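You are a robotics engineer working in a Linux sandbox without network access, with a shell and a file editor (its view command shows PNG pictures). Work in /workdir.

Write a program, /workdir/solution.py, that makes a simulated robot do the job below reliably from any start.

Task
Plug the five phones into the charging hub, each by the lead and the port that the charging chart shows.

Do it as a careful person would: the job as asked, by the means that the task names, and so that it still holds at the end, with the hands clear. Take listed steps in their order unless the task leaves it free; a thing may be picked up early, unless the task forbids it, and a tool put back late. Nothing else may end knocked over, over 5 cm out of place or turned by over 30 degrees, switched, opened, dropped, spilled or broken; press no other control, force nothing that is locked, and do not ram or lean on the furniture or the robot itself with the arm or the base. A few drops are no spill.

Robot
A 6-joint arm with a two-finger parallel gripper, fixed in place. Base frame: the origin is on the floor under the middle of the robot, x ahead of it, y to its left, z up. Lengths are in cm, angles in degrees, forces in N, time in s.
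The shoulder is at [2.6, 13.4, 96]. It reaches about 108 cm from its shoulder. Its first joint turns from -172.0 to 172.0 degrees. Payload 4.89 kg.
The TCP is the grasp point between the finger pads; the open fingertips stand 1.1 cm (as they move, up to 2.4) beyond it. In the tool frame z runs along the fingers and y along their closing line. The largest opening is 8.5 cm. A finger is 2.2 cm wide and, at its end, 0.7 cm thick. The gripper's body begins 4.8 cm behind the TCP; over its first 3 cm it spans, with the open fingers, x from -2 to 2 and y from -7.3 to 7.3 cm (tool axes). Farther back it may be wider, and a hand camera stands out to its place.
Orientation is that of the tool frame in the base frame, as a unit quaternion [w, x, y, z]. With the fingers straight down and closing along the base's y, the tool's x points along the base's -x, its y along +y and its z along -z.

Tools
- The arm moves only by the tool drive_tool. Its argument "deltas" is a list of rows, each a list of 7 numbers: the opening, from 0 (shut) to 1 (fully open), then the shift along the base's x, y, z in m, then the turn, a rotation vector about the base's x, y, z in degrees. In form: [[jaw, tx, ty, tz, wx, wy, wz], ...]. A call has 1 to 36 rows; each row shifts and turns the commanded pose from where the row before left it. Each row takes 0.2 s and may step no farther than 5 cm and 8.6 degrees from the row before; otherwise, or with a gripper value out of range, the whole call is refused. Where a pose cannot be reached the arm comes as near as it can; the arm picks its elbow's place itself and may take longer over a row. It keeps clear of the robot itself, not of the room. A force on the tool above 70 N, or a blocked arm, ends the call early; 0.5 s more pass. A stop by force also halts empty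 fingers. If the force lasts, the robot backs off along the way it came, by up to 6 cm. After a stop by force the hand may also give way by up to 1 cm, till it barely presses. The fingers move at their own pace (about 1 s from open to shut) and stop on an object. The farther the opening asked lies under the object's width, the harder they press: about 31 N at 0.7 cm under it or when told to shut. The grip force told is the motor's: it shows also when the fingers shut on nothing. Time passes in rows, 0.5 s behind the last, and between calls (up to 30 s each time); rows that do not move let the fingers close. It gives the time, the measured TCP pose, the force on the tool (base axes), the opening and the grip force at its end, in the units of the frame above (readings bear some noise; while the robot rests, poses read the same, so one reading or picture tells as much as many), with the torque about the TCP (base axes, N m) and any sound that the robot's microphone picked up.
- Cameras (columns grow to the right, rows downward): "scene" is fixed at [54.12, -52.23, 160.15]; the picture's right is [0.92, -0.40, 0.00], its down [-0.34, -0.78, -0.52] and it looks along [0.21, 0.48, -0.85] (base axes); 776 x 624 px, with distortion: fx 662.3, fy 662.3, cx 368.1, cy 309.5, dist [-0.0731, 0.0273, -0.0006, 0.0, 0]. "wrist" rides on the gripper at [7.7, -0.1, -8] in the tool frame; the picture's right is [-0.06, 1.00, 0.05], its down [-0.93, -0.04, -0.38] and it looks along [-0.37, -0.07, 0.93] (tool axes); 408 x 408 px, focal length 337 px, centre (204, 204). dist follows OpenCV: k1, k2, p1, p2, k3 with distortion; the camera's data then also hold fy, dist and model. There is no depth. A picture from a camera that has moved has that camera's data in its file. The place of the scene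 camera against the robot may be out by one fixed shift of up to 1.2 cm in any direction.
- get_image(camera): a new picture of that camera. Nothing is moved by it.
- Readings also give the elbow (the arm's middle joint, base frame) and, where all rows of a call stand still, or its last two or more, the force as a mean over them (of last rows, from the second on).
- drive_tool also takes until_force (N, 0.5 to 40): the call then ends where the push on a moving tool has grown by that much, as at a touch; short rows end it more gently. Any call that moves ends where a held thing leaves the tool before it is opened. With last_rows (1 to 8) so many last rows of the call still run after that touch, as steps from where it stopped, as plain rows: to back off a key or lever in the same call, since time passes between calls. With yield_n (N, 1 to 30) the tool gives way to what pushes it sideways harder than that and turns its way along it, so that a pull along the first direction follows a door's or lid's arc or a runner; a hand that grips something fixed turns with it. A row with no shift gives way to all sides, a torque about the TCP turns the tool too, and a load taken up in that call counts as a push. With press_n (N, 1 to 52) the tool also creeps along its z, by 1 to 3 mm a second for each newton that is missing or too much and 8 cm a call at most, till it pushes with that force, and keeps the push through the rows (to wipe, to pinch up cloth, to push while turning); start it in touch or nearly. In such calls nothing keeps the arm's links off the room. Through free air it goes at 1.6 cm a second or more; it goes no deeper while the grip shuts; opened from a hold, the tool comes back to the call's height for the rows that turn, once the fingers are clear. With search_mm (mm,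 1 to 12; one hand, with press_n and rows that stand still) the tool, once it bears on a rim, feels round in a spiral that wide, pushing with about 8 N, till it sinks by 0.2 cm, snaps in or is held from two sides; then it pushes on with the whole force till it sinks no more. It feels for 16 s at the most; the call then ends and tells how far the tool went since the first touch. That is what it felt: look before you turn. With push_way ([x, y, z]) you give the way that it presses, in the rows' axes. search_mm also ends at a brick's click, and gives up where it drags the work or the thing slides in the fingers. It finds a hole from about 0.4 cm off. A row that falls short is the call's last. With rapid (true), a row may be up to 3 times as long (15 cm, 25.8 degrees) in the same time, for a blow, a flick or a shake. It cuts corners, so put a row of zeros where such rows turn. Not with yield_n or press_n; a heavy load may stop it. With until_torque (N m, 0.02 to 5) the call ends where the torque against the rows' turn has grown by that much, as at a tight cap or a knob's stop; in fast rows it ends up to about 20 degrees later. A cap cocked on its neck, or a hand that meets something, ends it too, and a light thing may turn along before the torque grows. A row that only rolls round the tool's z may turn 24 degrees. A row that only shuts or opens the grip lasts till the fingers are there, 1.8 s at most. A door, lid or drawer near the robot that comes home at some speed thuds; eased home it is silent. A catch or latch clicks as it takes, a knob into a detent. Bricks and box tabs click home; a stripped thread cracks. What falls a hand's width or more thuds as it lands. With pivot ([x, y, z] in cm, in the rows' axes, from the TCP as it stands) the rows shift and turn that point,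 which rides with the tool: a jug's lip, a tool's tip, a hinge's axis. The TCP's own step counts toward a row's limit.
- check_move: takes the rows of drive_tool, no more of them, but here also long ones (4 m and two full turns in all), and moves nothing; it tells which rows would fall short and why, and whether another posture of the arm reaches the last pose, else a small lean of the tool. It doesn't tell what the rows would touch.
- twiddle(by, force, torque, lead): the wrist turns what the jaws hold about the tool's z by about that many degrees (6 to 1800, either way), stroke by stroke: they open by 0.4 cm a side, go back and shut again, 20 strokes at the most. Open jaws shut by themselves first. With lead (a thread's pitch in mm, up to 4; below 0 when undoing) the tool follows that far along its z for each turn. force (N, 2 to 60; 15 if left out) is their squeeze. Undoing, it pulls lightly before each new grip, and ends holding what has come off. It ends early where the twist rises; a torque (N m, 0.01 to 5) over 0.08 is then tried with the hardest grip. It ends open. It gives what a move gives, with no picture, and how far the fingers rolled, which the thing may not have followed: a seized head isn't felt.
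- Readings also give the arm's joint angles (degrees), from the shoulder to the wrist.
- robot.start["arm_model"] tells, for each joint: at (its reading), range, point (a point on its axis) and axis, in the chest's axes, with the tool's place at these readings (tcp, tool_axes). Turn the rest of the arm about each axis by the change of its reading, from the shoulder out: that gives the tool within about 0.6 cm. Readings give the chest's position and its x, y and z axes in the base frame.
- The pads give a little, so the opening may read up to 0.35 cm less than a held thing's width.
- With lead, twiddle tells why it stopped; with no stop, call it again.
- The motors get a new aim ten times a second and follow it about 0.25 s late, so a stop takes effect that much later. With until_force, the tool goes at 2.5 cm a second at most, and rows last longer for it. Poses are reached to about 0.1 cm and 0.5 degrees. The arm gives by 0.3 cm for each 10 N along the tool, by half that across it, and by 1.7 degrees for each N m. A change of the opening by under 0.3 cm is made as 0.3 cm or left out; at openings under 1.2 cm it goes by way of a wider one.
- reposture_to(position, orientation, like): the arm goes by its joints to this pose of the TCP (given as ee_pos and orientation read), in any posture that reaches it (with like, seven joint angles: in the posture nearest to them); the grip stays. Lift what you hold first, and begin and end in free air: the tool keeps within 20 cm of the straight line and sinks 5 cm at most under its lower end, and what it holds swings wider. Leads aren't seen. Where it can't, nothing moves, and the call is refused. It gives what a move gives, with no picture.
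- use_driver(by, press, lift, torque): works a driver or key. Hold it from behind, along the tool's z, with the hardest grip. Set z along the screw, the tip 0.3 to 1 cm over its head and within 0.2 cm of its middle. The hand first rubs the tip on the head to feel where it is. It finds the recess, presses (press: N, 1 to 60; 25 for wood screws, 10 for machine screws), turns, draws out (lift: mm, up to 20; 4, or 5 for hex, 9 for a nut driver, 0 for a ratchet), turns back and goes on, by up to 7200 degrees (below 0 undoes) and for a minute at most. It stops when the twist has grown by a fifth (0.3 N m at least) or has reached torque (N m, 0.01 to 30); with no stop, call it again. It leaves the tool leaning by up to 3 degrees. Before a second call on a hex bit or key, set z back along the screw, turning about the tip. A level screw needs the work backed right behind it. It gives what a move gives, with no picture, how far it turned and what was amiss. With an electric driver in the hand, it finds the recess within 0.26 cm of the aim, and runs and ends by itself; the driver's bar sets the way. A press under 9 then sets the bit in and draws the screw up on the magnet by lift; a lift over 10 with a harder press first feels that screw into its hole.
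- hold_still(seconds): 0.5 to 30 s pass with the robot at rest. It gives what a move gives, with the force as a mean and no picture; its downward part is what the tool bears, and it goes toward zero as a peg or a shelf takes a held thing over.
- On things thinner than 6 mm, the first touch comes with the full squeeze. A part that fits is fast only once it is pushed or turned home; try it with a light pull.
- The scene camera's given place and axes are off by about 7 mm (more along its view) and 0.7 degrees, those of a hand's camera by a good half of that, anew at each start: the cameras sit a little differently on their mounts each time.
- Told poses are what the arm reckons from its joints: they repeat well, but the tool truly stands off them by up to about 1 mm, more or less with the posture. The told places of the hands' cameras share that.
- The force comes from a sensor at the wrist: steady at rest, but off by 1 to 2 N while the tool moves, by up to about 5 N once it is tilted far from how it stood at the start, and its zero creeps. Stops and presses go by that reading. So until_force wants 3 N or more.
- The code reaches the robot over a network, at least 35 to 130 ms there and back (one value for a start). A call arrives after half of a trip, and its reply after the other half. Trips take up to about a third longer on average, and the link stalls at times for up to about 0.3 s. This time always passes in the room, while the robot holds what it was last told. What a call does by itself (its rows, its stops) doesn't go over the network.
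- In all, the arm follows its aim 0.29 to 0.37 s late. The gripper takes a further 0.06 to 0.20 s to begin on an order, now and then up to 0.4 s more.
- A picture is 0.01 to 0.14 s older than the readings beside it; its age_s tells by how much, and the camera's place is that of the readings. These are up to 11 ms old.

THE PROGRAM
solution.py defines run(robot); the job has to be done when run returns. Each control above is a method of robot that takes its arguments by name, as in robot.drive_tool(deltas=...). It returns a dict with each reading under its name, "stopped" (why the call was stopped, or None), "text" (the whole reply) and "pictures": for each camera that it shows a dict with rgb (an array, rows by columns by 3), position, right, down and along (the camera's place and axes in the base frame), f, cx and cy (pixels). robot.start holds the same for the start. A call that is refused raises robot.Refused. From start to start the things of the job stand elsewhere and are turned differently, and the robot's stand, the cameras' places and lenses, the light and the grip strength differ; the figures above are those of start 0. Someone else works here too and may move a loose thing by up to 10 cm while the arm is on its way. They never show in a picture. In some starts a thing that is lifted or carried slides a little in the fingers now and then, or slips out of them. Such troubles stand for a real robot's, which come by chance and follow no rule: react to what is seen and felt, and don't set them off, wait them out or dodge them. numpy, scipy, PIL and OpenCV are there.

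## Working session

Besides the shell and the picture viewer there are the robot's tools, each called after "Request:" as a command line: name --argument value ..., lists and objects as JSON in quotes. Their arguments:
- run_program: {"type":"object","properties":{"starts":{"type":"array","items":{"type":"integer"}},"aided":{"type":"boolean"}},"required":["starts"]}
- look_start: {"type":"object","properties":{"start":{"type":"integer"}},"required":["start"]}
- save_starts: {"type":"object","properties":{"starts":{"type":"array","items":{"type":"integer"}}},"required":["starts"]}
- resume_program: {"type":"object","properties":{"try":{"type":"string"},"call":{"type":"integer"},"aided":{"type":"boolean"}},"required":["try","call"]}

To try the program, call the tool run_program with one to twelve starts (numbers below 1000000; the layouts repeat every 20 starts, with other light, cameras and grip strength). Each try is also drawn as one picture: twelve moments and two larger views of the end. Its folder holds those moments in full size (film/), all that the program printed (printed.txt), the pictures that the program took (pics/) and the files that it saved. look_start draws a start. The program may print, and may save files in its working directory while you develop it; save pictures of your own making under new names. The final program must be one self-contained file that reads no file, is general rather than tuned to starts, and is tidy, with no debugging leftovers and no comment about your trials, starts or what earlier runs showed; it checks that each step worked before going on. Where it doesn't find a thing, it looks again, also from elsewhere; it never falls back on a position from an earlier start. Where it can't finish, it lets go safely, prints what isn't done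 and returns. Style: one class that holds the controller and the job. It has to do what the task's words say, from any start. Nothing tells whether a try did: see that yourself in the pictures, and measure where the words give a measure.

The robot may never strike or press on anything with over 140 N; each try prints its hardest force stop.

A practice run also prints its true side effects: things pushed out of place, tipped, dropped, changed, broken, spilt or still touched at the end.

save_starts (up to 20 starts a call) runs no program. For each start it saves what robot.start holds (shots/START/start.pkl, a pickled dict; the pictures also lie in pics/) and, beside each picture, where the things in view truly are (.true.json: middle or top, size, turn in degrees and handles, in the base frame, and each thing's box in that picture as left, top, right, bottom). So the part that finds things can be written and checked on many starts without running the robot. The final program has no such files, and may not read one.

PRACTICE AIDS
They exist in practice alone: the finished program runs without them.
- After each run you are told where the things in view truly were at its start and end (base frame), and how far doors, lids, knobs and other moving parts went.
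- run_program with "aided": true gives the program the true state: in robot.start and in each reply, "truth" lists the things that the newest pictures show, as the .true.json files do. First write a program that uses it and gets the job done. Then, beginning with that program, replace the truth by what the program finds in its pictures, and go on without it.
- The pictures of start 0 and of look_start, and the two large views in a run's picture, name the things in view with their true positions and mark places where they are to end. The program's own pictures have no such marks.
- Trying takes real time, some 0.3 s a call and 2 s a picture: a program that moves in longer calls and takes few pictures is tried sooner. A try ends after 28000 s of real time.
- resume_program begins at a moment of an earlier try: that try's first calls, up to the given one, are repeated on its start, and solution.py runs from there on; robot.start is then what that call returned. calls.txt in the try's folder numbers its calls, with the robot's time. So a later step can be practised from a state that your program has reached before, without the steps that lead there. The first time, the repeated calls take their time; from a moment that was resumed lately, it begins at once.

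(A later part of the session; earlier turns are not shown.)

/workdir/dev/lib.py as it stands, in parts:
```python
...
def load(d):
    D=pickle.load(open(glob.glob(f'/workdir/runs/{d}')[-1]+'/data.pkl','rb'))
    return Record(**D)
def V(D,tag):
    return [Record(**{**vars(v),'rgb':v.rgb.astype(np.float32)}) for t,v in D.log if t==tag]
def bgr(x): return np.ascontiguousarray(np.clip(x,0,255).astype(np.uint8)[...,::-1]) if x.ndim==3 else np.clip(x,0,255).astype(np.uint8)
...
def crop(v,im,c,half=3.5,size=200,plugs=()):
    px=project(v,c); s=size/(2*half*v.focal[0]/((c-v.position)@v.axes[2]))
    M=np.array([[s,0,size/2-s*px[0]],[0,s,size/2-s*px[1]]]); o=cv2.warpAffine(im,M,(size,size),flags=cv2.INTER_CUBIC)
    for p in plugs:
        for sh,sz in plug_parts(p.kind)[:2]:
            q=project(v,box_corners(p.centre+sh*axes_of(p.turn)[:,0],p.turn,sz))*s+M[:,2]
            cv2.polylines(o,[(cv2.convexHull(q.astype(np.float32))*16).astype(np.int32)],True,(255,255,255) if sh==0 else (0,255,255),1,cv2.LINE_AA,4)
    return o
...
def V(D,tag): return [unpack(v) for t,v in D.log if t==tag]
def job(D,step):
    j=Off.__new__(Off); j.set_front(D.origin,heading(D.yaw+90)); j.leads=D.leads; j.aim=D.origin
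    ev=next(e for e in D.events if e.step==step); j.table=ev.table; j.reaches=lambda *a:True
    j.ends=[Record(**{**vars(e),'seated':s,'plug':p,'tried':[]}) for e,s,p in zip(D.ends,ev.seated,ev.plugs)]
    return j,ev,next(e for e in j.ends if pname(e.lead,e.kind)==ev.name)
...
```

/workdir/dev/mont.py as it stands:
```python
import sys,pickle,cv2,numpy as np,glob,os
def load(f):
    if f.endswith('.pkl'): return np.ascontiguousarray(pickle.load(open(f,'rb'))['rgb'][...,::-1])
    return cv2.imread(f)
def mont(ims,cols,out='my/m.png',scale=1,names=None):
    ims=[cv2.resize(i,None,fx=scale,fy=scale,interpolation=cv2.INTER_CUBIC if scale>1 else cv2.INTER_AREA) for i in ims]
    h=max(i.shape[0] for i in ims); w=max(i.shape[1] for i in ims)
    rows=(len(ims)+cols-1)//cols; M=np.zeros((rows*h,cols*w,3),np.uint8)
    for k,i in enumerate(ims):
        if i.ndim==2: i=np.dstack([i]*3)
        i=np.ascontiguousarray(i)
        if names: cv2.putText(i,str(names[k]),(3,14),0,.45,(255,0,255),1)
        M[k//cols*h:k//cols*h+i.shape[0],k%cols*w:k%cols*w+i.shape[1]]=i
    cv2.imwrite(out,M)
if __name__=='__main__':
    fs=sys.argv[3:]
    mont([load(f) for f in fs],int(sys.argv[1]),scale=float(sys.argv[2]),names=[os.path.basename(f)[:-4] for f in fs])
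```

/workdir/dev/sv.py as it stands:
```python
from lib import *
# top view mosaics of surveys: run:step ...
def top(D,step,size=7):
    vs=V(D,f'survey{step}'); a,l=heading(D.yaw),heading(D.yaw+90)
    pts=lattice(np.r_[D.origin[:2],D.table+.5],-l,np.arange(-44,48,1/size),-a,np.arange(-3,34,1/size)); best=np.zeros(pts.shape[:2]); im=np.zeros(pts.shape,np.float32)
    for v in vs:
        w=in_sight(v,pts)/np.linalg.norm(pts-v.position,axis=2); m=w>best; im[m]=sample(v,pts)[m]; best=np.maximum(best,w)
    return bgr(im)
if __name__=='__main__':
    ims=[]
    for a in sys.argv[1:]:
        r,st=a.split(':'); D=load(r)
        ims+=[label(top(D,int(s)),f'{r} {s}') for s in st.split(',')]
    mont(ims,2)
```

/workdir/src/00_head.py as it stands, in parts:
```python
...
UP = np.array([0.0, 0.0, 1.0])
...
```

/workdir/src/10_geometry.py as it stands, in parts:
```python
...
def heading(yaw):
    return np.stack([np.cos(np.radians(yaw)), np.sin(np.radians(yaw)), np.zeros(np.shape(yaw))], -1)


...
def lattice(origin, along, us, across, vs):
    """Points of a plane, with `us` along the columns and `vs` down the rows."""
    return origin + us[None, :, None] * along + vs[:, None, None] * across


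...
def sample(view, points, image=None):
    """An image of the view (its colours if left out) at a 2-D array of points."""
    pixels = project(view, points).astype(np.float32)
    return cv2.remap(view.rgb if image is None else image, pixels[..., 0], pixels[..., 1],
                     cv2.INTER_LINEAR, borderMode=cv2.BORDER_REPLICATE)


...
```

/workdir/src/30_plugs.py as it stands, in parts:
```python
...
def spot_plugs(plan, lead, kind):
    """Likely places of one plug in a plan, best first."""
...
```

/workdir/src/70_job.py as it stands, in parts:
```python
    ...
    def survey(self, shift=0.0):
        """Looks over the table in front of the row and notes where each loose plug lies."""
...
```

```bash
cd /workdir && cat src/30_plugs.py; cat dev/tail.py
```

```text
# ---------------------------------------------------------------- leads and plugs

def ramp(values, zero, one):
    return np.clip((values - zero) / (one - zero), 0, 1)


def tone_of(colour):
    return "vivid" if abs(chroma(colour)) > 0.3 else "dark" if max(colour) < 0.42 else "pale"


def table_colours(view, bare, window):
    """The picture as it would be with nothing on the table, from the pixels marked as bare."""
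    rows, columns = np.indices(bare.shape)
    neutral = ((rows + columns) % 2 * 255)[..., None]
    median = cv2.medianBlur(np.where(bare[..., None], view.rgb, neutral).astype(np.uint8), 2 * int(window / 2) + 1)
    return cv2.blur(median.astype(np.float32), (7, 7)) + 1


def lead_shares(view, leads, scale):
    """For each lead, how much it covers of each pixel that has the table behind it.

    A pale lead differs from the table only by a tint that fades in strong light, so that is scaled locally.
    """
    smooth = cv2.GaussianBlur(view.rgb, (0, 0), 0.7) + 1
    ratio = smooth / table_colours(view, view.open, min(8 * scale, 200))
    plain = view.open & (np.abs(chroma(ratio)) < 0.05) & (ratio.max(-1) > 0.7)
    ratio = smooth / table_colours(view, plain, min(5 * scale, 200))
    tint, light, wanted = chroma(ratio), ratio.mean(-1), chroma(leads)
    off = np.abs(np.angle(tint[..., None] * wanted.conj(), deg=True))
    off += [360 * (tone_of(colour) != "vivid") for colour in leads]
    strong, shares = ramp(np.abs(tint), 0.14, 0.5), []
    for index, colour in enumerate(leads):
        if tone_of(colour) == "vivid":
            shares.append(strong * (off.argmin(-1) == index) * (off[..., index] < 40))
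        elif tone_of(colour) == "dark":
            shares.append(ramp(light, 0.74, 0.38) * ramp(strong, 0.6, 0.25))
        else:
            cool = np.abs(tint) * np.cos(np.radians(off[..., index]))
            pale = ramp(strong, 0.6, 0.25) * ramp(light, 0.62, 0.8)
            level = ndimage.maximum_filter(cv2.GaussianBlur(cool * pale, (0, 0), 0.2 * scale), round(3 * scale))
            shares.append(ramp(cool / np.clip(level, FAINTEST_TINT / smooth.mean(-1), 0.08), 0.25, 1) * pale)
    return (np.array(shares) * view.open).astype(np.float32)


def plug_parts(kind):
    """(place along the plug's axis, size) of its body, its metal tip and its cord's sleeve."""
    body, tip = BODIES[kind], TIPS[kind]
    return [(0.0, body), ((body[0] + tip[0]) / 2, tip), (-(body[0] + SLEEVE[0]) / 2, SLEEVE)]


def outside_plug(plug, points):
    """How far points lie outside a plug, by the largest excess along one of its axes."""
    local = (points - plug.centre) @ axes_of(plug.turn)
    return np.min([(np.abs(local - [shift, 0, 0]) - size / 2).max(-1) for shift, size in plug_parts(plug.kind)], axis=0)


def box_corners(centre, turn, size):
    return centre + np.array(list(itertools.product((-0.5, 0.5), repeat=3))) * size @ axes_of(turn).T


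def plug_mask(view, plugs, margin):
    """The pixels that some plugs cover."""
    mask = np.zeros(view.clear.shape, np.uint8)
    for plug in plugs:
        for shift, size in plug_parts(plug.kind):
            corners = box_corners(plug.centre + shift * axes_of(plug.turn)[:, 0], plug.turn, size + 2 * margin)
            cv2.fillConvexPoly(mask, cv2.convexHull(np.rint(project(view, corners)).astype(np.int32)), 1)
    return mask > 0


def plug_points(plug):
    """Points all over a plug's upper side."""
    points = [[shift + x, y, size[2] / 2] for shift, size in plug_parts(plug.kind)
              for x in np.linspace(-0.5, 0.5, 7) * size[0] for y in np.linspace(-0.5, 0.5, 5) * size[1]]
    return plug.centre + np.array(points) @ axes_of(plug.turn).T


@functools.lru_cache(None)
def plug_pattern(kind, yaw, step):
    """Weights that answer to a plug seen from above, with its cord behind and none in front."""
    points = lattice(np.zeros(3), heading(0), steps(3.3, step), heading(90), steps(3.3, step))
    along, across = points @ heading(yaw), np.abs(points @ heading(yaw + 90))
    length, width, _ = BODIES[kind] / 2

    def band(first, last, half):
        return ramp(np.maximum(np.maximum(first - along, along - last), across - half), step / 2, -step / 2)

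    body, tail = band(-length, length, width), band(-length - 1.3, -length, 0.25)
    ring = band(-length - 0.55, length, width + 0.55) * (1 - band(-length - 0.1, 9, width + 0.1)) * (across > 0.5)
    nose = band(length + TIPS[kind][0], length + 1.8, 0.4) + 0.3 * band(length + 0.1, length + 0.6, width)
    return sum(weight * part / part.sum()
               for weight, part in ((0.8, body), (0.2, tail), (-0.8, ring), (-0.2, nose))).astype(np.float32)


def plan_of(views, middle, half_x, half_y, step=0.15):
    """The leads' shares on the level of `middle`, mostly from the views that look straight down."""
    points = lattice(middle, heading(0), steps(half_x, step), heading(90), steps(half_y, step))
    total, weights = 0.0, 1e-6
    for view in views:
        sight, pixels = points - view.position, project(view, points).astype(np.float32)
        steep = (sight[..., 2] ** 2 / (sight ** 2).sum(-1)) ** 4
        total += steep * np.array([cv2.remap(share, pixels, None, cv2.INTER_LINEAR) for share in view.shares])
        weights += steep * cv2.remap(view.open.astype(np.float32), pixels, None, cv2.INTER_LINEAR)
    return Record(points=points, step=step, shares=(total / weights).astype(np.float32))


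def cord_behind(plan, plug):
    """The arc along which a thin cord of the plug's colour leaves its back, and how clearly (0 to 1)."""
    lengths = np.arange(1, 19) * 0.3
    yaws = np.radians(plug.turn[0] + steps(20, 4)[:, None, None] + steps(18, 2)[None, :, None] * lengths)
    backward = -np.stack([np.cos(yaws), np.sin(yaws)], -1)
    start = plug.centre - (BODIES[plug.kind][0] / 2 + SLEEVE[0]) * heading(plug.turn[0]) - plan.points[0, 0]
    arcs, aside = start[:2] + 0.3 * np.cumsum(backward, axis=2), 0.6 * backward[..., ::-1] * [1, -1]
    on, left, right = (ndimage.map_coordinates(plan.shares[plug.lead], np.moveaxis(line, -1, 0)[::-1] / plan.step, order=1)
                       for line in (arcs, arcs + aside, arcs - aside))
    ridges = on - np.maximum(left, right)
    clearness = ramp(ridges, 0.05, 0.35).mean(-1)
    best = np.unravel_index((clearness + 0.5 * on.mean(-1)).argmax(), clearness.shape)
    return plan.points[0, 0] + np.pad(arcs[best], ((0, 0), (0, 1))), clearness[best]


def best_pairing(choices):
    """One plug from each list, so that no two overlap and their scores add up highest."""
    def worth(plugs):
        plugs = [plug for plug in plugs if plug]
        overlap = sum((outside_plug(one, plug_points(other) * [1, 1, 0] + one.centre[2] * UP) < -0.1).mean()
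                      for one, other in itertools.permutations(plugs, 2))
        return sum(plug.score - 0.55 for plug in plugs) - 3 * overlap
    return max(itertools.product(*[plugs[:6] + [None] for plugs in choices]), key=worth)


def spot_plugs(plan, lead, kind):
    """Likely places of one plug in a plan, best first."""
    shares, margin, found = plan.shares[lead], round(3.3 / plan.step), []
    padded, yaws = np.pad(shares, margin), np.arange(-180, 180, 7.5)
    blobs, _ = ndimage.label(cv2.GaussianBlur(shares, (0, 0), 0.5 / plan.step) > 0.38)
    for rows, columns in ndimage.find_objects(blobs):
        window = padded[rows.start:rows.stop + 2 * margin, columns.start:columns.stop + 2 * margin]
        scores = np.array([cv2.matchTemplate(window, plug_pattern(kind, yaw, plan.step), cv2.TM_CCORR) for yaw in yaws])
        tops = (scores > 0.35) & (scores >= ndimage.maximum_filter(scores, 11, mode=("wrap", "nearest", "nearest")))
        for index, row, column in sorted(np.argwhere(tops), key=lambda at: -scores[tuple(at)])[:8]:
            plug = Record(lead=lead, kind=kind, centre=plan.points[rows, columns][row, column],
                          turn=np.array([yaws[index], 0, 0]))
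            plug.cord, clearness = cord_behind(plan, plug)
            plug.score = scores[index, row, column] + 0.3 * clearness
            found.append(plug)
    return sorted(found, key=lambda plug: -plug.score)


def outline_edges(view, plug, box, reach):
    """Rows (corner, next corner, pixel x, pixel y) for edges seen near the outline of the plug's body."""
    corners = project(view, box)
    scale = view.focal[0] / ((plug.centre - view.position) @ view.axes[2])
    ring = cv2.convexHull(corners.astype(np.float32), returnPoints=False)[:, 0]
    offsets, edges, tried = steps(reach, 0.025), [], 0
    for first, second in zip(ring, np.roll(ring, -1)):
        side = corners[second] - corners[first]
        count = int(np.linalg.norm(side) / scale / 0.2)
        if not count:
            continue
        outward = np.array([side[1], -side[0]]) / np.linalg.norm(side)
        outward *= np.sign(outward @ (corners[first] - corners.mean(0)))
        pixels = lattice(corners[first], outward * scale, offsets, side, (np.arange(count) + 0.5) / count)
        across = cv2.remap(view.shares[plug.lead], pixels.astype(np.float32), None, cv2.INTER_LINEAR)
        drop = ndimage.gaussian_filter1d(-across, 2.5, order=1, mode="nearest") * 6.3
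        best = (drop * np.exp(-0.7 * (offsets / reach) ** 2)).argmax(1)
        known = cv2.remap(view.open.astype(np.uint8), pixels.astype(np.float32), None, cv2.INTER_NEAREST).all(1)
        edges += [(first, second, *pixels[row, at]) for row, at in enumerate(best) if known[row] and drop[row, at] > 0.2]
        tried += known.sum()
    return np.array(edges).reshape(-1, 4), tried


def fit_plug(views, plug, top_only):
    """The plug moved so that its outline lies on the edges seen; `support` tells how much of it does.

    Of a pale plug only the top stands out, for its shaded sides look like its shadow.
    """
    start, values = np.concatenate([plug.centre, plug.turn, [0.0]]), np.zeros(7)

    def box_at(pose):
        corners = box_corners(pose[:3], pose[3:6], BODIES[plug.kind] + 2 * pose[6])
        return corners[1::2] if top_only else corners

    def misses(change):
        box, result = box_at(start + change), []
        for view, (edges, _) in zip(views, seen):
            corners = project(view, box)
            first = corners[edges[:, 0].astype(int)]
            side, offset = corners[edges[:, 1].astype(int)] - first, edges[:, 2:] - first
            scale = view.focal[0] / ((plug.centre - view.position) @ view.axes[2])
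            result.append((side[:, 0] * offset[:, 1] - side[:, 1] * offset[:, 0])
                          / (np.linalg.norm(side, axis=1) + 1e-6) / scale)
        return np.concatenate(result + [change * [0.02, 0.02, 0.05, 0.001, 0.006, 0.008, 0.3]])

    def soft(squares):
        weights = np.where(np.arange(len(squares)) < len(squares) - 7, 1 / (1 + squares), 1.0)
        return np.array([np.where(weights < 1, np.log1p(squares), squares), weights, 0 * squares])

    for reach in (0.45, 0.3, 0.2):
        seen = [outline_edges(view, plug, box_at(start + values), reach) for view in views]
        fit = least_squares(misses, values, loss=soft, f_scale=0.2 * reach, max_nfev=15,
                            x_scale=[0.1, 0.1, 0.1, 4, 4, 4, 0.05])
        values = fit.x
    support = (np.abs(fit.fun[:-7]) < 0.08).sum() / max(1, sum(tried for _, tried in seen))
    return changed(plug, centre=(start + values)[:3], turn=(start + values)[3:6], swell=values[6], support=support)


import pickle, time, traceback
np.set_printoptions(precision=2, suppress=True, linewidth=200)
NAMES=['red','green','grey','black','orange']
def pname(e): return ('wide ' if e.kind=='hub' else 'small ')+NAMES[e.lead]+' plug'
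def pack(v): return Record(**{**{k:x for k,x in vars(v).items() if k in ('focal','centre','axes','position')}, 'clear':np.packbits(v.clear) if v.clear is not None else None, 'png': cv2.imencode('.png',v.rgb.astype(np.uint8))[1]})
LOG=open('log.txt','w')
def P(*a): print(*a,file=LOG,flush=True)
LIMIT=1600; SNAP=False; SCAN=0
class Spy:
    def __init__(s,r): s.r=r; s.start=r.start; s.Refused=r.Refused; s.truth={}; s.n=0; s.moves=[]
    def get_image(s,**k):
        s.n+=1; x=s.r.get_image(**k); s.seen={t['name']:t for t in x.get('truth',[])}; s.truth.update(s.seen); return x
    def check_move(s,**k): s.n+=1; return s.r.check_move(**k)
    def drive_tool(s,**k):
        s.n+=1; x=s.r.drive_tool(**k); s.moves.append((s.n,{a:b for a,b in k.items() if a!='deltas'},np.sum(k['deltas'],0)[1:4]*100,{a:x.get(a) for a in ('time','ee_pos','ft_force','mean force','wrist_torque','grip_width','grip_force','heard','stopped')})); return x
class Dev(ChargingJob):
    log=[]; tag='station'; step=0; events=[]; cur=None; verbose=None; before={}; expect=None; scans=0
    def look(self):
        v=super().look(); p=pack(v); p.truth=self.robot.seen; p.tcp=self.position; p.hand=self.hand; p.width=self.reading['grip_width']; self.log.append((self.tag,p)); return v
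    def learn_job(self):
        super().learn_job(); P('t',self.reading['time'],'origin',self.origin,'yaw %.2f'%self.yaw,'sides',[round(self.side_of(e.port)) for e in self.ends])
    def survey(self,*a,**k):
        self.step+=1; self.tag=f'survey{self.step}'; r=super().survey(*a,**k)
        for e in self.ends:
            t=self.robot.truth.get(pname(e))
            if not e.seated and (e.plug is None or t and np.linalg.norm(e.plug.centre-t['centre'])>.8): P('  SURVEY?',self.step,pname(e),e.plug and (e.plug.centre,round(e.plug.score,2)),t and (t['centre'],t['tilt'],t['foot_top_z']))
        for k,t in self.before.items():
            u=self.robot.truth[k]; d=np.linalg.norm(np.subtract(u['centre'],t['centre']))
            if d>(0.25 if t['centre'][2]>self.table+3 else 3): P('  !!DISTURBED' if t['centre'][2]>self.table+3 else '  moved',k,round(d,1),u['tilt'])
        self.before={}
        if self.expect:
            e,c=self.expect; t=self.robot.truth.get(pname(e)); self.expect=None
            if t: P('  laid cost %.1f bend %d'%(c.cost,c.yaws[-1]-self.yaw),'side %.0f depth %.0f'%(self.side_of(c.points[-1]),self.depth_of(c.points[-1])),'off',((t['centre']-c.points[-1])@axes_of((c.yaws[-1],0,0))).round(1),'yaw',round(wrap(t['yaw']-90-c.yaws[-1])),t['tilt'],'h %.1f'%np.ptp(t['foot_top_z']))
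        return r
    def attend(self,end,park):
        if self.reading['time']>LIMIT: raise RuntimeError('dev time limit')
        self.sub=0; P(f'#{self.step} t={self.reading["time"]:.0f} call={self.robot.n}',NAMES[end.lead],'PARK' if park else ''); n=sum(e.seated for e in self.ends)
        self.before={k:t for k,t in self.robot.truth.items() if 'plug' in k and NAMES[end.lead] not in k}; self.expect=None
        super().attend(end,park)
        if sum(e.seated for e in self.ends)==n: P('  NOT SEATED')
    def inspect(self,end):
        self.sub+=1; st=self.step*10+self.sub; self.tag=f'close{st}'; self.ev=Record(step=st,name=pname(end),seated=[e.seated for e in self.ends],plugs=[e.plug for e in self.ends],table=self.table,scene=None,grasp=None); self.events.append(self.ev)
        r=super().inspect(end); P(' ',st,pname(end),'side %.1f depth %.1f yaw %.0f'%(self.side_of(end.plug.centre),self.depth_of(end.plug.centre),end.plug.turn[0]),'' if r else '!!UNSEEN','!!TWIN' if r and r.end is not end else '')
        if r: r.st=st
        return r
    def choose_grasp(self,scene):
        g=super().choose_grasp(scene); p=scene.plug; t=self.robot.truth.get(pname(scene.end)); self.ev.scene=Record(**{k:v for k,v in vars(scene).items() if k!='end'}); self.ev.grasp=g
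        P('  fit z %.2f'%(p.centre[2]-self.table),p.turn.round(),'sup %.2f sw %.2f'%(p.support,p.swell),t and (p.centre-t['centre'],round(wrap(p.turn[0]-t['yaw']-90)),t['tilt']),'|',g and 'shift %.2f skew %d pitch %d open %.2f cost %.1f %s'%((g.tips-p.centre)@heading(p.turn[0]),wrap(g.turn[0]-p.turn[0]),g.turn[1],g.opening,g.cost,' '.join(k for k,x in (('SHALLOW',g.shallow),('LOOSE',not g.firm),('SWEEP',g.entry is not None)) if x)))
        return g
    def choose_end(self,end):
        s,g=super().choose_end(end)
        if s: self.cur=s.end; self.tag=f'hand{s.st}'
        return s,g
    def take(self,g,*a):
        t=self.table; r=super().take(g,*a); self.look(); P('  take',pname(self.cur),r,'w',self.reading['grip_width'],'F',self.reading['grip_force'],'tips %.2f dtable %.2f'%(self.position[2]-2.4-self.table,self.table-t)); return r
    def seat_for(self,scene,roll):
        r=super().seat_for(scene,roll)
        if roll or abs(scene.tilt)>2 or scene.raised>.1 or not r: P('  !!SEAT roll',roll,'tilt %.0f raised %.2f'%(scene.tilt,scene.raised),r and r[1])
        return r
    def topple(self,roll): P('  !!TOPPLE',roll); super().topple(roll)
    def snap(self,name):
        x=self.robot.get_image(camera='scene'); cv2.imwrite(f'sc{self.step}{name}.jpg',np.asarray(x['pictures']['scene']['rgb'])[...,::-1]); t=self.robot.seen.get(pname(self.cur.mate)); return t and ((t['centre']-self.position).round(1),t['tilt'])
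    def back_out(self,*a):
        p=self.aim; super().back_out(*a); d=np.linalg.norm(self.aim-p)
        if d>0.01: P('  !!BACK %.1f'%d)
    def draw_out(self,w,**k):
        n=len(self.robot.moves); r=super().draw_out(w,**k); f=np.array([m[3]['mean force'] for m in self.robot.moves[n+2:] if m[3]['mean force'] is not None]); P('  draw' if r else '  !!draw',round(self.turn[1]),np.array([np.linalg.norm(f[i]-np.median(f[:i+1],axis=0)) for i in range(1,len(f))]).round(1),SNAP and self.snap('a')); return r
    def lay_out(self,c,w):
        r=super().lay_out(c,w); self.expect=(self.cur.mate,c); SNAP and self.snap('b'); return r
    def intruth(self,tag):
        self.look(); t=self.robot.seen.get(pname(self.cur))
        if t: P('  !! ' if abs(t['tilt']-90)>6 else '   ',tag,t['yaw'],(t['centre']-self.position)@self.hand,t['tilt'],'to home',(t['centre']-self.cur.home.centre)@axes_of((self.yaw,0,0)))
    def push_home(self,end,seat,*a,**k):
        self.intruth('held'); self.scans+=1
        if self.scans<=SCAN:
            turn=a[0]; mouth=seat-TIPS[end.kind][0]*self.ahead; self.move(mouth-0.7*self.ahead,turn,until_force=8); self.snapped=False
            for name,ax in (('z',UP),('y',self.left)):
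                out=[]
                for d in (-.25,-.2,-.15,-.1,-.05,0,.05,.1,.15,.2,.25):
                    self.move_exactly(mouth+d*ax-.3*self.ahead,turn); self.move(seat+d*ax,stride=.05,until_force=3.5); out.append('%.2f'%((self.position-mouth)@self.ahead))
                    if self.snapped: P('  scan snapped',name,*out); return True
                    self.move(mouth+d*ax-.3*self.ahead,turn,stride=.5)
                P('  scan',name,*out)
        self.verbose=seat; r=super().push_home(end,seat,*a,**k); self.verbose=None; self.intruth('after'); return r
    def move(self,*a,**k):
        r=super().move(*a,**k); x=self.reading; lim={a:b for a,b in k.items() if a in ('until_force','press_n','search_mm')}
        if self.verbose is not None and lim: P('     ',*lim.values(),(self.position-self.verbose)@axes_of((self.yaw,0,0)),x['ft_force'],x.get('heard'),'w',x['grip_width'])
        elif (not r and lim.get('until_force',9)!=3.5) or x.get('heard'): P('  MOVE',r,self.robot.n,x['ee_pos'],x['ft_force'],x.get('heard'),(x['stopped'] or '')[11:75])
        return r
    def check_ports(self):
        self.tag=f'check{self.step}'; self.outs=[]; r=super().check_ports(); P('  CHECK' if r else '  !!CHECK',*self.outs); return r
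    def press_in(self,end): P('  !!PRESS_IN',pname(end),end.plug.centre,end.plug.turn); super().press_in(end)
    def sighted(self,end,views,spot):
        p=super().sighted(end,views,spot); r=p and (end.home.centre-p.centre)@self.ahead; t=self.robot.truth.get(pname(end)); self.outs.append('%s%d %s/%s'%(end.kind[0],end.lead,'None' if r is None else '%.2f'%r,t and '%.2f'%((end.home.centre-t['centre'])@self.ahead))); return p
    def find_port_again(self,end):
        t=self.tag; self.tag='port'; p=end.port; super().find_port_again(end); self.tag=t; P('  port moved',end.port-p)
def run(robot):
    j=Dev(Spy(robot))
    try: j.work(); j.withdraw()
    except Exception: P(traceback.format_exc()); print('EXC')
    print('seated',sum(e.seated for e in j.ends),'steps',len(j.events))
    pickle.dump(dict(log=j.log,events=j.events,origin=j.origin,yaw=j.yaw,ends=j.ends,leads=j.leads,table=j.table,eye=pack(j.eye),moves=j.robot.moves),open('data.pkl','wb'))
```

View /workdir/my/m.png

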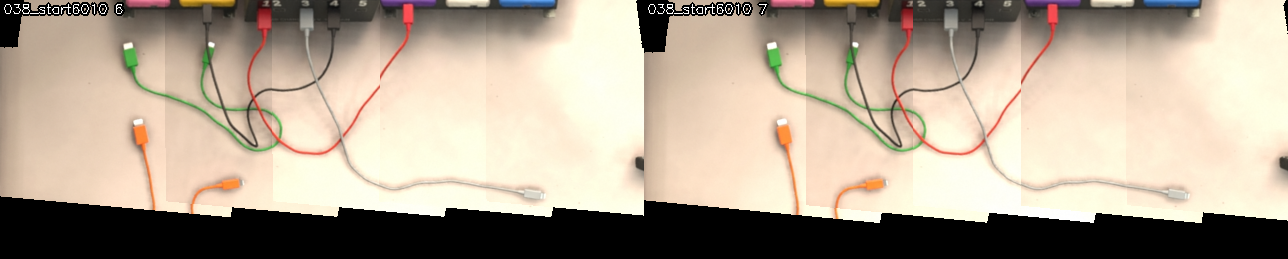

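```bash
cd /workdir && cat dev/lib.py; cat dev/t10.py; python3 dev/sv.py 038_start4003:1,3,4,5,9,10,11,13
```

```text
import sys,glob,pickle,time
sys.path.insert(0,'/workdir/dev')
from mont import mont
exec(compile(''.join(open(f).read() for f in sorted(glob.glob('/workdir/src/*.py'))),'/workdir/solution.py','exec'))
np.set_printoptions(precision=2,suppress=True,linewidth=200)
def load(d):
    D=pickle.load(open(glob.glob(f'/workdir/runs/{d}')[-1]+'/data.pkl','rb'))
    return Record(**D)
def V(D,tag):
    return [Record(**{**vars(v),'rgb':v.rgb.astype(np.float32)}) for t,v in D.log if t==tag]
def bgr(x): return np.ascontiguousarray(np.clip(x,0,255).astype(np.uint8)[...,::-1]) if x.ndim==3 else np.clip(x,0,255).astype(np.uint8)
def show(v):
    im=bgr(v.rgb); cs,_=cv2.findContours(v.clear.astype(np.uint8),cv2.RETR_LIST,cv2.CHAIN_APPROX_NONE); cv2.drawContours(im,cs,-1,(0,255,255),1); return im
NAMES=['red','green','grey','black','orange']
def pname(lead,kind): return ('wide ' if kind=='hub' else 'small ')+NAMES[lead]+' plug'
def prep(D,vs):
    for v in vs:
        v.shares,ok=lead_shares(v,D.leads,D.origin-PORT_HEIGHT*UP,heading(D.yaw)); v.open=ok.astype(np.float32)
    return vs
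def err(p,t):
    yaw=t['yaw']+90; c=np.array(t['centre'])+heading(yaw)*(0.1 if p.kind=='phone' else 0)
    return np.r_[(p.centre-c)@axes_of((yaw,0,0)),wrap(p.turn[0]-yaw)]
PAL=np.array([[0,0,255],[0,200,0],[255,200,100],[255,0,255],[0,160,255]],float)
def paint(v): return np.clip(np.tensordot(v.shares,PAL,(0,0))+(v.open<.5)[...,None]*60,0,255).astype(np.uint8)
def crop(v,im,c,half=3.5,size=200,plugs=()):
    px=project(v,c); s=size/(2*half*v.focal[0]/((c-v.position)@v.axes[2]))
    M=np.array([[s,0,size/2-s*px[0]],[0,s,size/2-s*px[1]]]); o=cv2.warpAffine(im,M,(size,size),flags=cv2.INTER_CUBIC)
    for p in plugs:
        for sh,sz in plug_parts(p.kind)[:2]:
            q=project(v,box_corners(p.centre+sh*axes_of(p.turn)[:,0],p.turn,sz))*s+M[:,2]
            cv2.polylines(o,[(cv2.convexHull(q.astype(np.float32))*16).astype(np.int32)],True,(255,255,255) if sh==0 else (0,255,255),1,cv2.LINE_AA,4)
    return o
class Off(ChargingJob):
    def __init__(s,D):
        s.set_front(D.origin,heading(D.yaw+90)); s.leads=D.leads; s.ends=[]; s.aim=D.origin; s.q=[]
        s.find_station=lambda:(D.hub,D.ports,D.cols); s.read_chart=lambda c:(D.leads,D.phones); s.learn_job()
    def look_at(s,*a,**k): return s.q.pop(0)
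def topview(sc,table,size=300,half=6.5):
    v=sc.views[0]; c=sc.plug.centre; pts=lattice(c,heading(-90),np.linspace(-half,half,size),heading(180),np.linspace(-half,half,size))
    im=bgr(sample(v,pts)); px=lambda p:(int((c[1]-p[1]+half)/2/half*size),int((c[0]-p[0]+half)/2/half*size))
    for p in sc.others: cv2.circle(im,px(p),1,(255,255,255),-1)
    for p in plug_points(sc.plug): cv2.circle(im,px(p),1,(0,0,0) if sc.plug.lead!=3 else (200,200,200),-1)
    for p in sc.lying: cv2.circle(im,px(p),1,(255,255,0),-1)
    for p in sc.hanging: h=p[2]-table; cv2.circle(im,px(p),1,(0,255,255) if h<1 else (255,0,0) if h<2.5 else (255,0,255),-1)
    return im
def unpack(v):
    if not hasattr(v,'png'): return Record(**{**vars(v),'rgb':v.rgb.astype(np.float32)})
    rgb=cv2.imdecode(v.png,1).astype(np.float32)
    return Record(**{**vars(v),'rgb':rgb,'clear':np.unpackbits(v.clear).reshape(rgb.shape[:2])>0})
def V(D,tag): return [unpack(v) for t,v in D.log if t==tag]
def job(D,step):
    j=Off.__new__(Off); j.set_front(D.origin,heading(D.yaw+90)); j.leads=D.leads; j.aim=D.origin
    ev=next(e for e in D.events if e.step==step); j.table=ev.table; j.reaches=lambda *a:True
    j.ends=[Record(**{**vars(e),'seated':s,'plug':p,'tried':[]}) for e,s,p in zip(D.ends,ev.seated,ev.plugs)]
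    return j,ev,next(e for e in j.ends if pname(e.lead,e.kind)==ev.name)
def label(im,t): im=im.copy(); cv2.putText(im,t,(3,13),0,.45,(0,0,0),3); cv2.putText(im,t,(3,13),0,.45,(255,255,255),1); return im
def event_pics(D,step,size=300,n=3,tilted=True):
    ev=next(e for e in D.events if e.step==step); vs=V(D,f'close{step}'); R=lambda v:cv2.resize(bgr(v.rgb)[::-1,::-1],(size,size),interpolation=cv2.INTER_AREA)
    if ev.scene is None: im=R(vs[0])
    else:
        ev.scene.views=vs; im=topview(ev.scene,ev.table,size); g=ev.grasp; c=ev.scene.plug.centre; half=6.5
        px=lambda p:(int((c[1]-p[1]+half)/2/half*size),int((c[0]-p[0]+half)/2/half*size))
        for p in ev.scene.plug.cord: cv2.circle(im,px(p),2,(0,0,0),1)
        if g:
            for s in (-1,1): cv2.polylines(im,[np.array([px(g.tips+x*heading(g.turn[0])+s*(g.opening/2+y)*heading(g.turn[0]+90)) for x,y in ((-1.1,0),(1.1,0),(1.1,.7),(-1.1,.7))])],True,(0,0,255),1)
            if g.entry is not None: cv2.circle(im,px(g.entry),5,(0,0,255),1)
    hs=[R(v) for v in V(D,f'hand{step}')][:n]
    return [label(im,f'{step} {ev.name}')]+[R(vs[2])]*tilted+hs+[np.zeros_like(im)]*(n-len(hs))
import lib
from lib import *
import os
FL=[float(x) for x in sys.argv[1].split(',')]
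def one(run):
    D=load(run); out=[]
    evs={e.step//10:e for e in D.events[::-1] if not(e.seated[4] and e.seated[5])}; sts=sorted(evs)
    if '115' in run: return []
    for st in (sts if '003' in run else sorted({sts[0],sts[len(sts)//2],sts[-1]})):
        j,ev,_=job(D,evs[st].step); vs=V(D,f'survey{st}'); tr={}
        for v in vs: tr.update(v.truth)
        for fl in FL:
            lib.FLOOR=fl; j.q=list(vs); j.survey()
            for e in j.ends[4:6]:
                t=tr.get(pname(e.lead,e.kind))
                if e.seated or not t: continue
                both=[np.array(tr[k]['centre']) for k in tr if 'grey plug' in k]
                c=spot_plugs(j.plan,2,e.kind); good=max([p.score for p in c if np.linalg.norm((p.centre-t['centre'])[:2])<1],default=0)
                bad=max([p.score for p in c if min(np.linalg.norm(p.centre-b) for b in both)>2.5 and abs(j.side_of(p.centre)+3)<38],default=0)
                out.append((run,st,e.kind,fl,good,bad,e.plug is not None and np.linalg.norm((e.plug.centre-t['centre'])[:2])<1))
    return out
if __name__=='__main__':
    from multiprocessing import Pool
    runs=[os.path.basename(d) for p in(sys.argv[2:] or('015','023','026')) for d in sorted(glob.glob(f'/workdir/runs/{p}_*'))]
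    R=sum(Pool(2).map(one,runs,1),[]); pickle.dump(R,open('/tmp/t10.pkl','wb'))
    for fl in FL:
        r=[x for x in R if x[3]==fl]; print(fl,len(r),'ok',sum(x[6] for x in r),'good',np.percentile([x[4] for x in r],[0,2,5,10,50]),'bad',np.percentile([x[5] for x in r],[50,90,95,98,100]))
        for x in [x for x in r if not x[6]][:12]: print('   ',x[0],x[1],x[2],'%.2f %.2f'%x[4:6])
```

View /workdir/my/m.png

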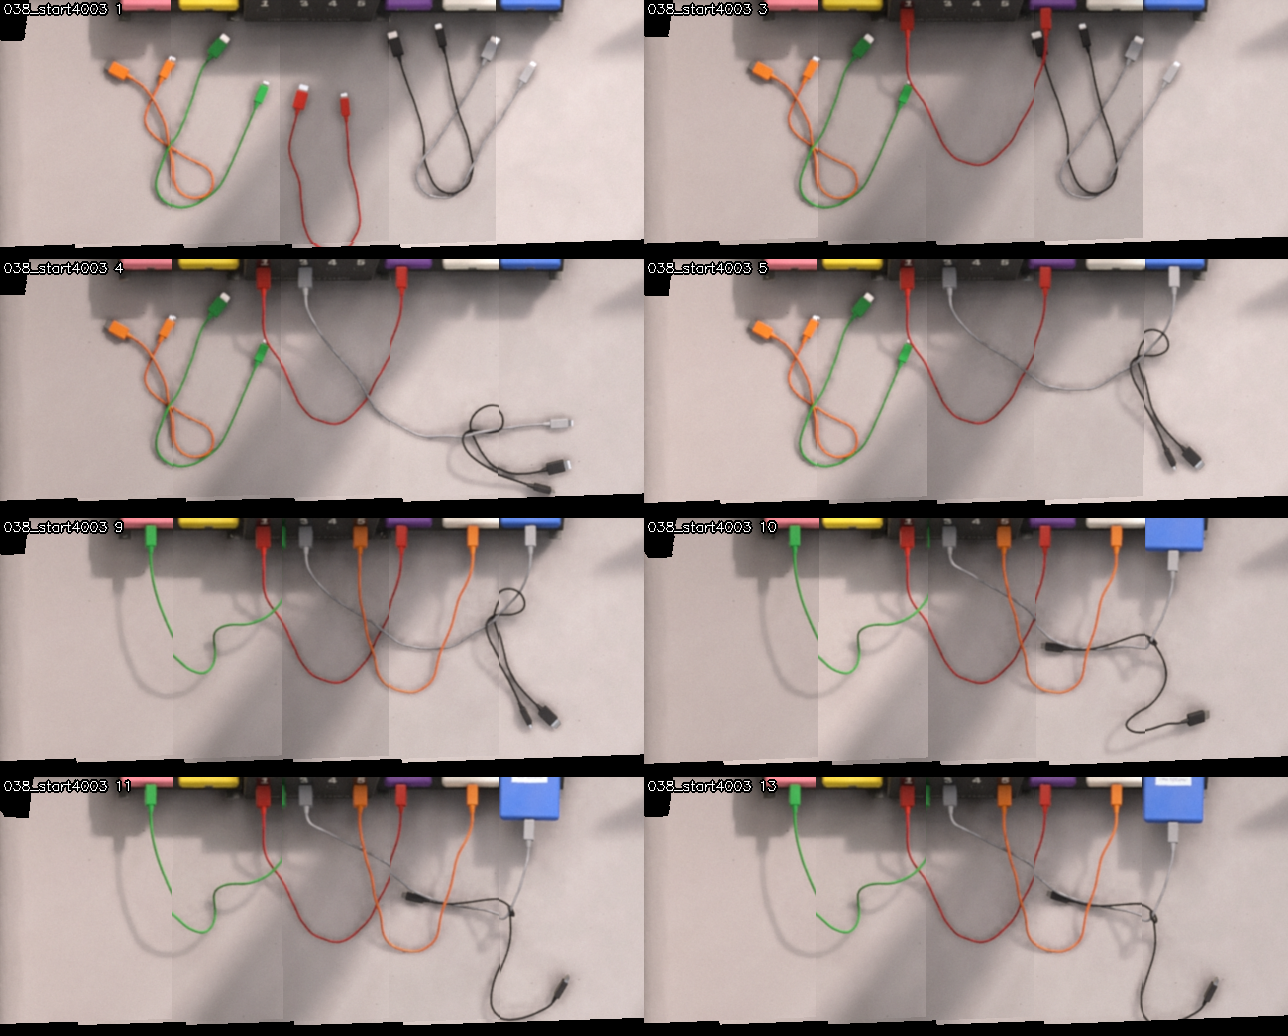

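```bash
cd /workdir && grep -A16 "^#3" runs/038_start4003/log.txt | cut -c1-200; for d in runs/015_* runs/023_* runs/026_* runs/038_*; do awk -v d=$(basename $d) '/^#/{s=$1" "$4" "$5} /^  moved/{ if ($5>6) print d, s, $0}' $d/log.txt; done
```

```text
#3 t=265 call=215 grey 
  31 wide grey plug side -26.2 depth 3.5 yaw -22  
  fit z 0.31 [-21.   1.   5.] sup 0.69 sw -0.03 (array([ 0.03, -0.01, -0.17]), 0, 90) | shift -0.20 skew 0 pitch 0 open 2.50 cost 0.0 
  take wide grey plug True w 1.67 F 33.9 tips 0.10 dtable -0.01
  draw 68 [0.2 0.3 0.2 0.1 0.2 0.1 0.4 0.2 0.1 0.2 0.2 0.3] False
    held -85.0 [ 0.22  0.   -2.04] 90 to home [-1.71 -0.05  0.11]
      7 [-0.57  0.06 -0.  ] [-1.1, 0.7, -0.8] None w 1.67
      22 [0.07 0.04 0.03] [-1.5, 0.6, -0.8] snap w 1.67
    after -85.0 [ 0.21 -0.02 -2.07] 89 to home [-0.    0.01  0.01]
  SURVEY? 4 small grey plug (array([ 54.16, -32.41,  72.86]), np.float64(0.85)) ([54.0, -31.5, 72.7], 90, [72.3, 73.1])
  SURVEY? 4 small black plug (array([ 46.66, -23.56,  72.86]), np.float64(0.8)) ([44.7, -29.9, 73.1], 84, [72.2, 74.0])
  moved wide black plug 32.6 90
  moved small black plug 30.8 84
  laid cost 0.5 bend 90 side -35 depth 26 off [-0.6 -5.   0.4] yaw 2 90 h 0.8
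#4 t=380 call=289 grey 
  41 small grey plug side -36.6 depth 20.4 yaw -82  
  fit z 0.36 [-83.   0.  -8.] sup 0.92 sw -0.01 (array([ 0.  , -0.17, -0.03]), 0, 90) | shift -0.20 skew 0 pitch 0 open 2.05 cost 0.0 
015_start12 #1 red    moved small green plug 9.1 90
015_start23 #1 black    moved wide grey plug 17.7 90
015_start23 #1 black    moved small grey plug 27.0 82
015_start26 #3 red    moved wide black plug 13.8 90
015_start29 #1 red    moved wide black plug 9.1 90
015_start34 #3 black    moved small grey plug 9.6 90
023_start111 #1 red    moved small black plug 11.4 90
023_start3003 #1 black    moved small grey plug 7.5 90
023_start4012 #1 red    moved small green plug 9.4 90
026_start215 #4 orange    moved wide black plug 6.1 82
026_start4003 #3 black PARK   moved wide grey plug 11.9 90
026_start4003 #3 black PARK   moved small grey plug 12.9 90
026_start4003 #9 black    moved wide grey plug 6.9 86
026_start4003 #9 black    moved small grey plug 8.6 79
026_start4004 #6 orange    moved small black plug 7.1 83
026_start4007 #6 orange    moved wide green plug 10.1 90
026_start4007 #6 orange    moved small black plug 7.1 81
026_start4014 #6 black    moved small grey plug 12.1 90
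026_start4018 #5 black    moved small red plug 6.5 90
026_start5012 #1 red    moved small green plug 8.1 90
038_start4003 #3 grey    moved wide black plug 32.6 90
038_start4003 #3 grey    moved small black plug 30.8 84
038_start6006 #3 red    moved wide black plug 12.7 90
038_start6009 #1 red    moved wide black plug 9.3 90
038_start6011 #1 red    moved wide black plug 6.7 90
038_start6011 #1 red    moved small black plug 12.0 90
038_start6015 #4 orange    moved wide black plug 40.4 83
```

```bash
cd /workdir && cat > /tmp/v.py <<'E'
import sys; sys.path.insert(0,'/workdir/dev')
from lib import *
D=load('038_start4003')
def zoom(D,tag,side,depth,half=12,size=600,which=None):
    vs=V(D,tag); a,l=heading(D.yaw),heading(D.yaw+90); c=np.r_[D.origin[:2],D.table+.3]+side*l-depth*a
    pts=lattice(c,-l,np.linspace(-half,half,size),-a,np.linspace(-half,half,size))
    v=sorted(vs,key=lambda v:np.linalg.norm(v.position-c))[which or 0]
    return bgr(sample(v,pts))
mont([zoom(D,'survey3',-22,15),zoom(D,'survey3',-22,15,which=1),zoom(D,'survey4',-28,20),zoom(D,'survey4',-28,20,which=1)],2)
E
python3 /tmp/v.py
```

```text
(no output)
```

View /workdir/my/m.png

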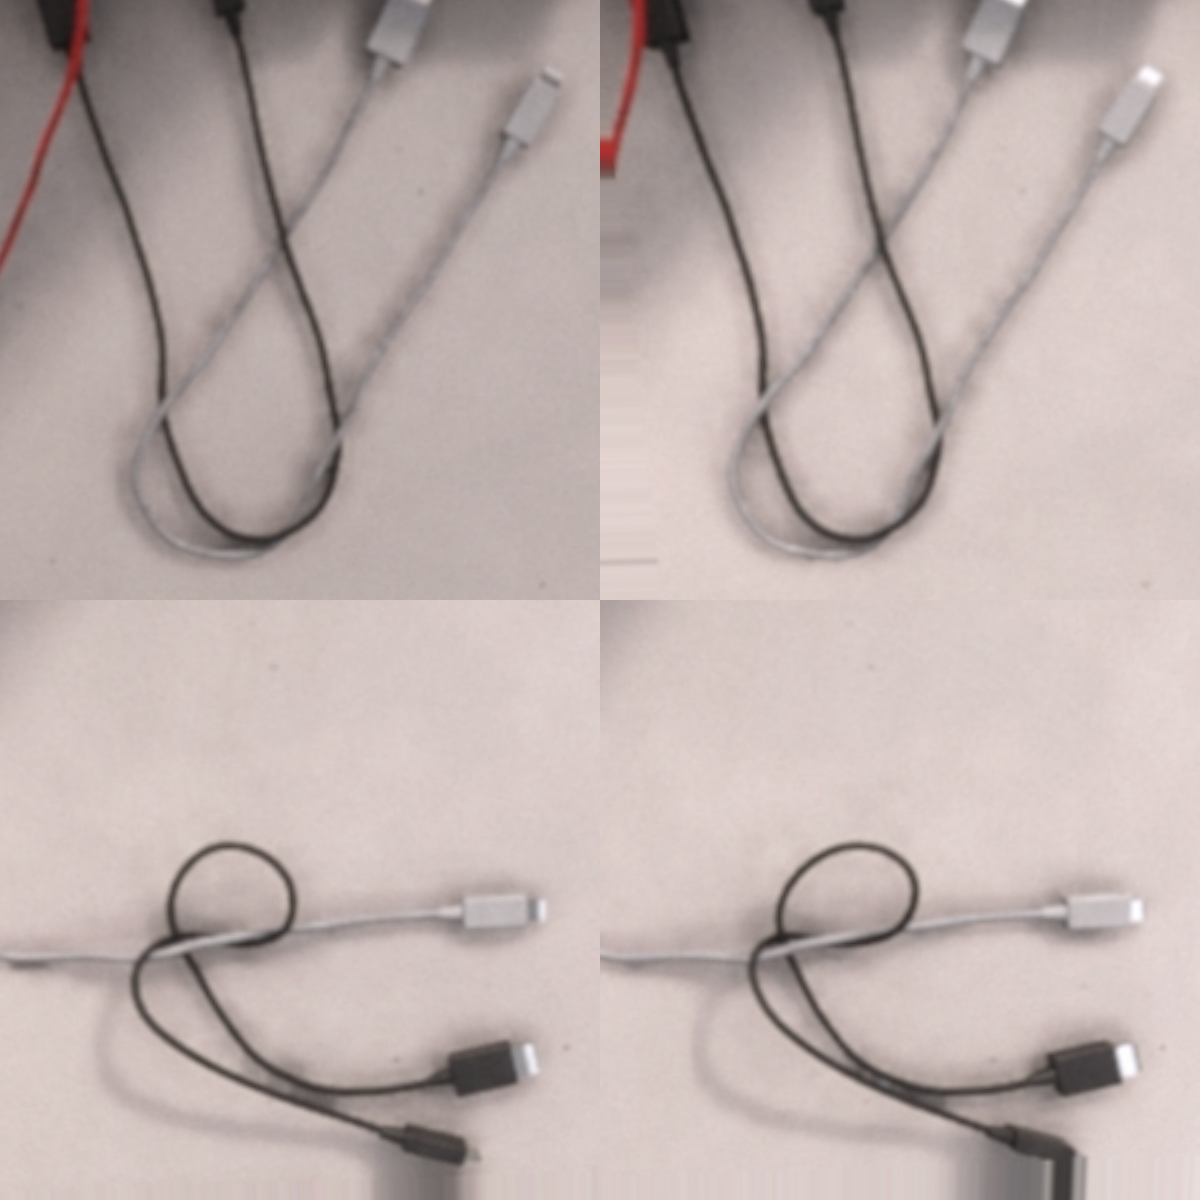

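```bash
cd /workdir && grep -c '!!draw' runs/0{15,23,26,38}_*/log.txt | grep -v ':0'; grep -H 'force on the tool passed' runs/0{15,23,26,38}_*/log.txt | cut -c1-160; grep -H 'SURVEY?.*grey' runs/038_*/log.txt | cut -c1-200; cat dev/mkresume.py; cat dev/b1.py
cat > /tmp/v.py <<'E'
import sys; sys.path.insert(0,'/workdir/dev')
from lib import *
D=load('038_start6010'); ims=[]
for st,ev in ((6,61),(7,71)):
    j,e,_=job(D,ev); vs=V(D,f'survey{st}'); j.q=list(vs); j.survey(); tr={}
    for v in vs: tr.update(v.truth)
    c=np.array(tr['small grey plug']['centre'])
    print([(p.centre.round(),round(p.score,2)) for p in spot_plugs(j.plan,2,'phone')[:6]])
    for v in sorted(vs,key=lambda v:np.linalg.norm(v.position-c))[:2]:
        ims+=[crop(v,bgr(v.rgb),c,5,300),crop(v,cv2.cvtColor(bgr(v.shares[2]*255),8),c,5,300)]
        print(sample(v,(c+0.4*UP)[None,None]),sample(v,(c+[2,0,0])[None,None]))
print(D.leads)
mont(ims,4)
E
python3 /tmp/v.py
```

```text
runs/023_start4012/log.txt:1
runs/038_start4003/log.txt:8
runs/038_start6005/log.txt:1
runs/038_start6009/log.txt:1
runs/038_start6010/log.txt:  MOVE False 433 [70.67, 36.02, 87.61] [0.4, -5.2, -0.3] None row 19: the force on the tool passed its limit at 116 N (the rea
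runs/038_start6010/log.txt:  MOVE False 439 [66.17, 35.76, 87.53] [1.0, -4.9, 2.1] None row 5: the force on the tool passed its limit at 80 N (the readi
runs/038_start6010/log.txt:  MOVE False 442 [66.45, 35.92, 87.46] [-1.9, -4.4, 1.2] None row 3: the force on the tool passed its limit at 86 N (the readi
runs/038_start4003/log.txt:  SURVEY? 1 wide grey plug (array([ 70.21, -20.71,  72.84]), np.float64(0.81)) ([69.4, -20.4, 72.8], 90, [72.3, 73.2])
runs/038_start4003/log.txt:  SURVEY? 2 wide grey plug (array([ 70.21, -20.71,  72.85]), np.float64(0.8)) ([69.4, -20.4, 72.8], 90, [72.3, 73.2])
runs/038_start4003/log.txt:  SURVEY? 3 wide grey plug (array([ 70.21, -20.71,  72.87]), np.float64(0.79)) ([69.4, -20.4, 72.8], 90, [72.3, 73.2])
runs/038_start4003/log.txt:  SURVEY? 4 small grey plug (array([ 54.16, -32.41,  72.86]), np.float64(0.85)) ([54.0, -31.5, 72.7], 90, [72.3, 73.1])
runs/038_start6010/log.txt:  SURVEY? 2 small grey plug (array([ 70.23, -33.26,  74.48]), np.float64(1.01)) ([69.4, -33.4, 74.3], 90, [73.9, 74.7])
runs/038_start6010/log.txt:  SURVEY? 3 small grey plug (array([ 70.23, -33.26,  74.48]), np.float64(1.1)) ([69.4, -33.4, 74.3], 90, [73.9, 74.7])
runs/038_start6010/log.txt:  SURVEY? 6 small grey plug (array([66.18, 42.04, 74.46]), np.float64(0.58)) ([49.2, -34.3, 74.3], 90, [73.9, 74.7])
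# usage: mkresume.py body.py run:step ...   -> dev/tail_r.py
from lib import *
import base64,re
S={}
for a in sys.argv[2:]:
    r,st=a.split(':'); D=load(r); st=int(st)
    call=int(re.search(rf'^#{st} t=\d+ call=(\d+)',open(f'/workdir/runs/{r}/log.txt').read(),re.M)[1])
    ev=next(e for e in D.events if e.step//10==st)
    t=float(open(f'/workdir/runs/{r}/calls.txt').read().splitlines()[call-1].split()[1])
    S[t]=dict(origin=D.origin,yaw=D.yaw,table=ev.table,leads=D.leads,eye=(D.eye.position,D.eye.axes),ends=[(e.lead,e.kind,e.port,s) for e,s in zip(D.ends,ev.seated)])
    print(r,'call',call)
tail=open('/workdir/dev/tail.py').read()
tail=tail[:tail.index('def run(')]
tail+=f'STATES=pickle.loads(__import__("base64").b64decode({base64.b64encode(pickle.dumps(S))!r}))\n'+'''
class Res(Dev):
    S=None
    def make_view(self,p):
        v=super().make_view(p)
        if self.S: v.position=self.position+self.hand@self.eye.position; v.axes=self.eye.axes@self.hand.T
        return v
    def find_station(self):
        S=self.S=STATES[min(STATES,key=lambda t:abs(t-self.robot.start['time']))]
        self.set_front(S['origin'],heading(S['yaw']+90)); self.table=S['table']; self.eye.position,self.eye.axes=S['eye']; self.turn=self.measured_turn()
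        return [e[2] for e in S['ends'][::2]],[e[2] for e in S['ends'][1::2]],None
    def read_chart(self,c): return self.S['leads'],range(5)
    def learn_job(self):
        if self.ends: return
        super().learn_job()
        for e,s in zip(self.ends,self.S['ends']): e.seated=s[3]
def run(robot):
    j=Res(Spy(robot))
    try: j.learn_job(); body(j)
    except Exception: P(traceback.format_exc()); print('EXC')
    pickle.dump(dict(log=j.log,events=j.events,origin=j.origin,yaw=j.yaw,ends=j.ends,leads=j.leads,table=j.table,eye=pack(j.eye),moves=j.robot.moves),open('data.pkl','wb'))
'''+open(sys.argv[1]).read()
open('/workdir/dev/tail_r.py','w').write(tail)
def body(j):
    for e in j.ends: e.seated=True
    j.work(); j.withdraw(); j.report()
[(array([66., 42., 74.]), np.float32(0.83)), (array([61., 42., 74.]), np.float32(0.82)), (array([63., 42., 74.]), np.float32(0.82)), (array([58., 42., 74.]), np.float32(0.82)), (array([61., 42., 74.]), np.float32(0.81)), (array([59., 42., 74.]), np.float32(0.81))]
[[[218.06 215.06 202.97]]] [[[254.81 245.56 222.  ]]]
[[[220.56 218.56 206.  ]]] [[[255.   248.93 225.  ]]]
[(array([ 49., -35.,  74.]), np.float32(1.08)), (array([58., 43., 74.]), np.float32(0.95)), (array([50., 42., 74.]), np.float32(0.91)), (array([59., 43., 74.]), np.float32(0.91)), (array([66., 43., 74.]), np.float32(0.91)), (array([63., 43., 74.]), np.float32(0.84))]
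[[[206.97 204.06 192.06]]] [[[254.14 233.2  210.94]]]
[[[213.32 210.06 198.  ]]] [[[254.84 238.69 216.03]]]
[array([0.79, 0.25, 0.29], dtype=float32), array([0.27, 0.67, 0.32], dtype=float32), array([0.61, 0.64, 0.68], dtype=float32), array([0.21, 0.22, 0.22], dtype=float32), array([0.92, 0.48, 0.25], dtype=float32)]
```

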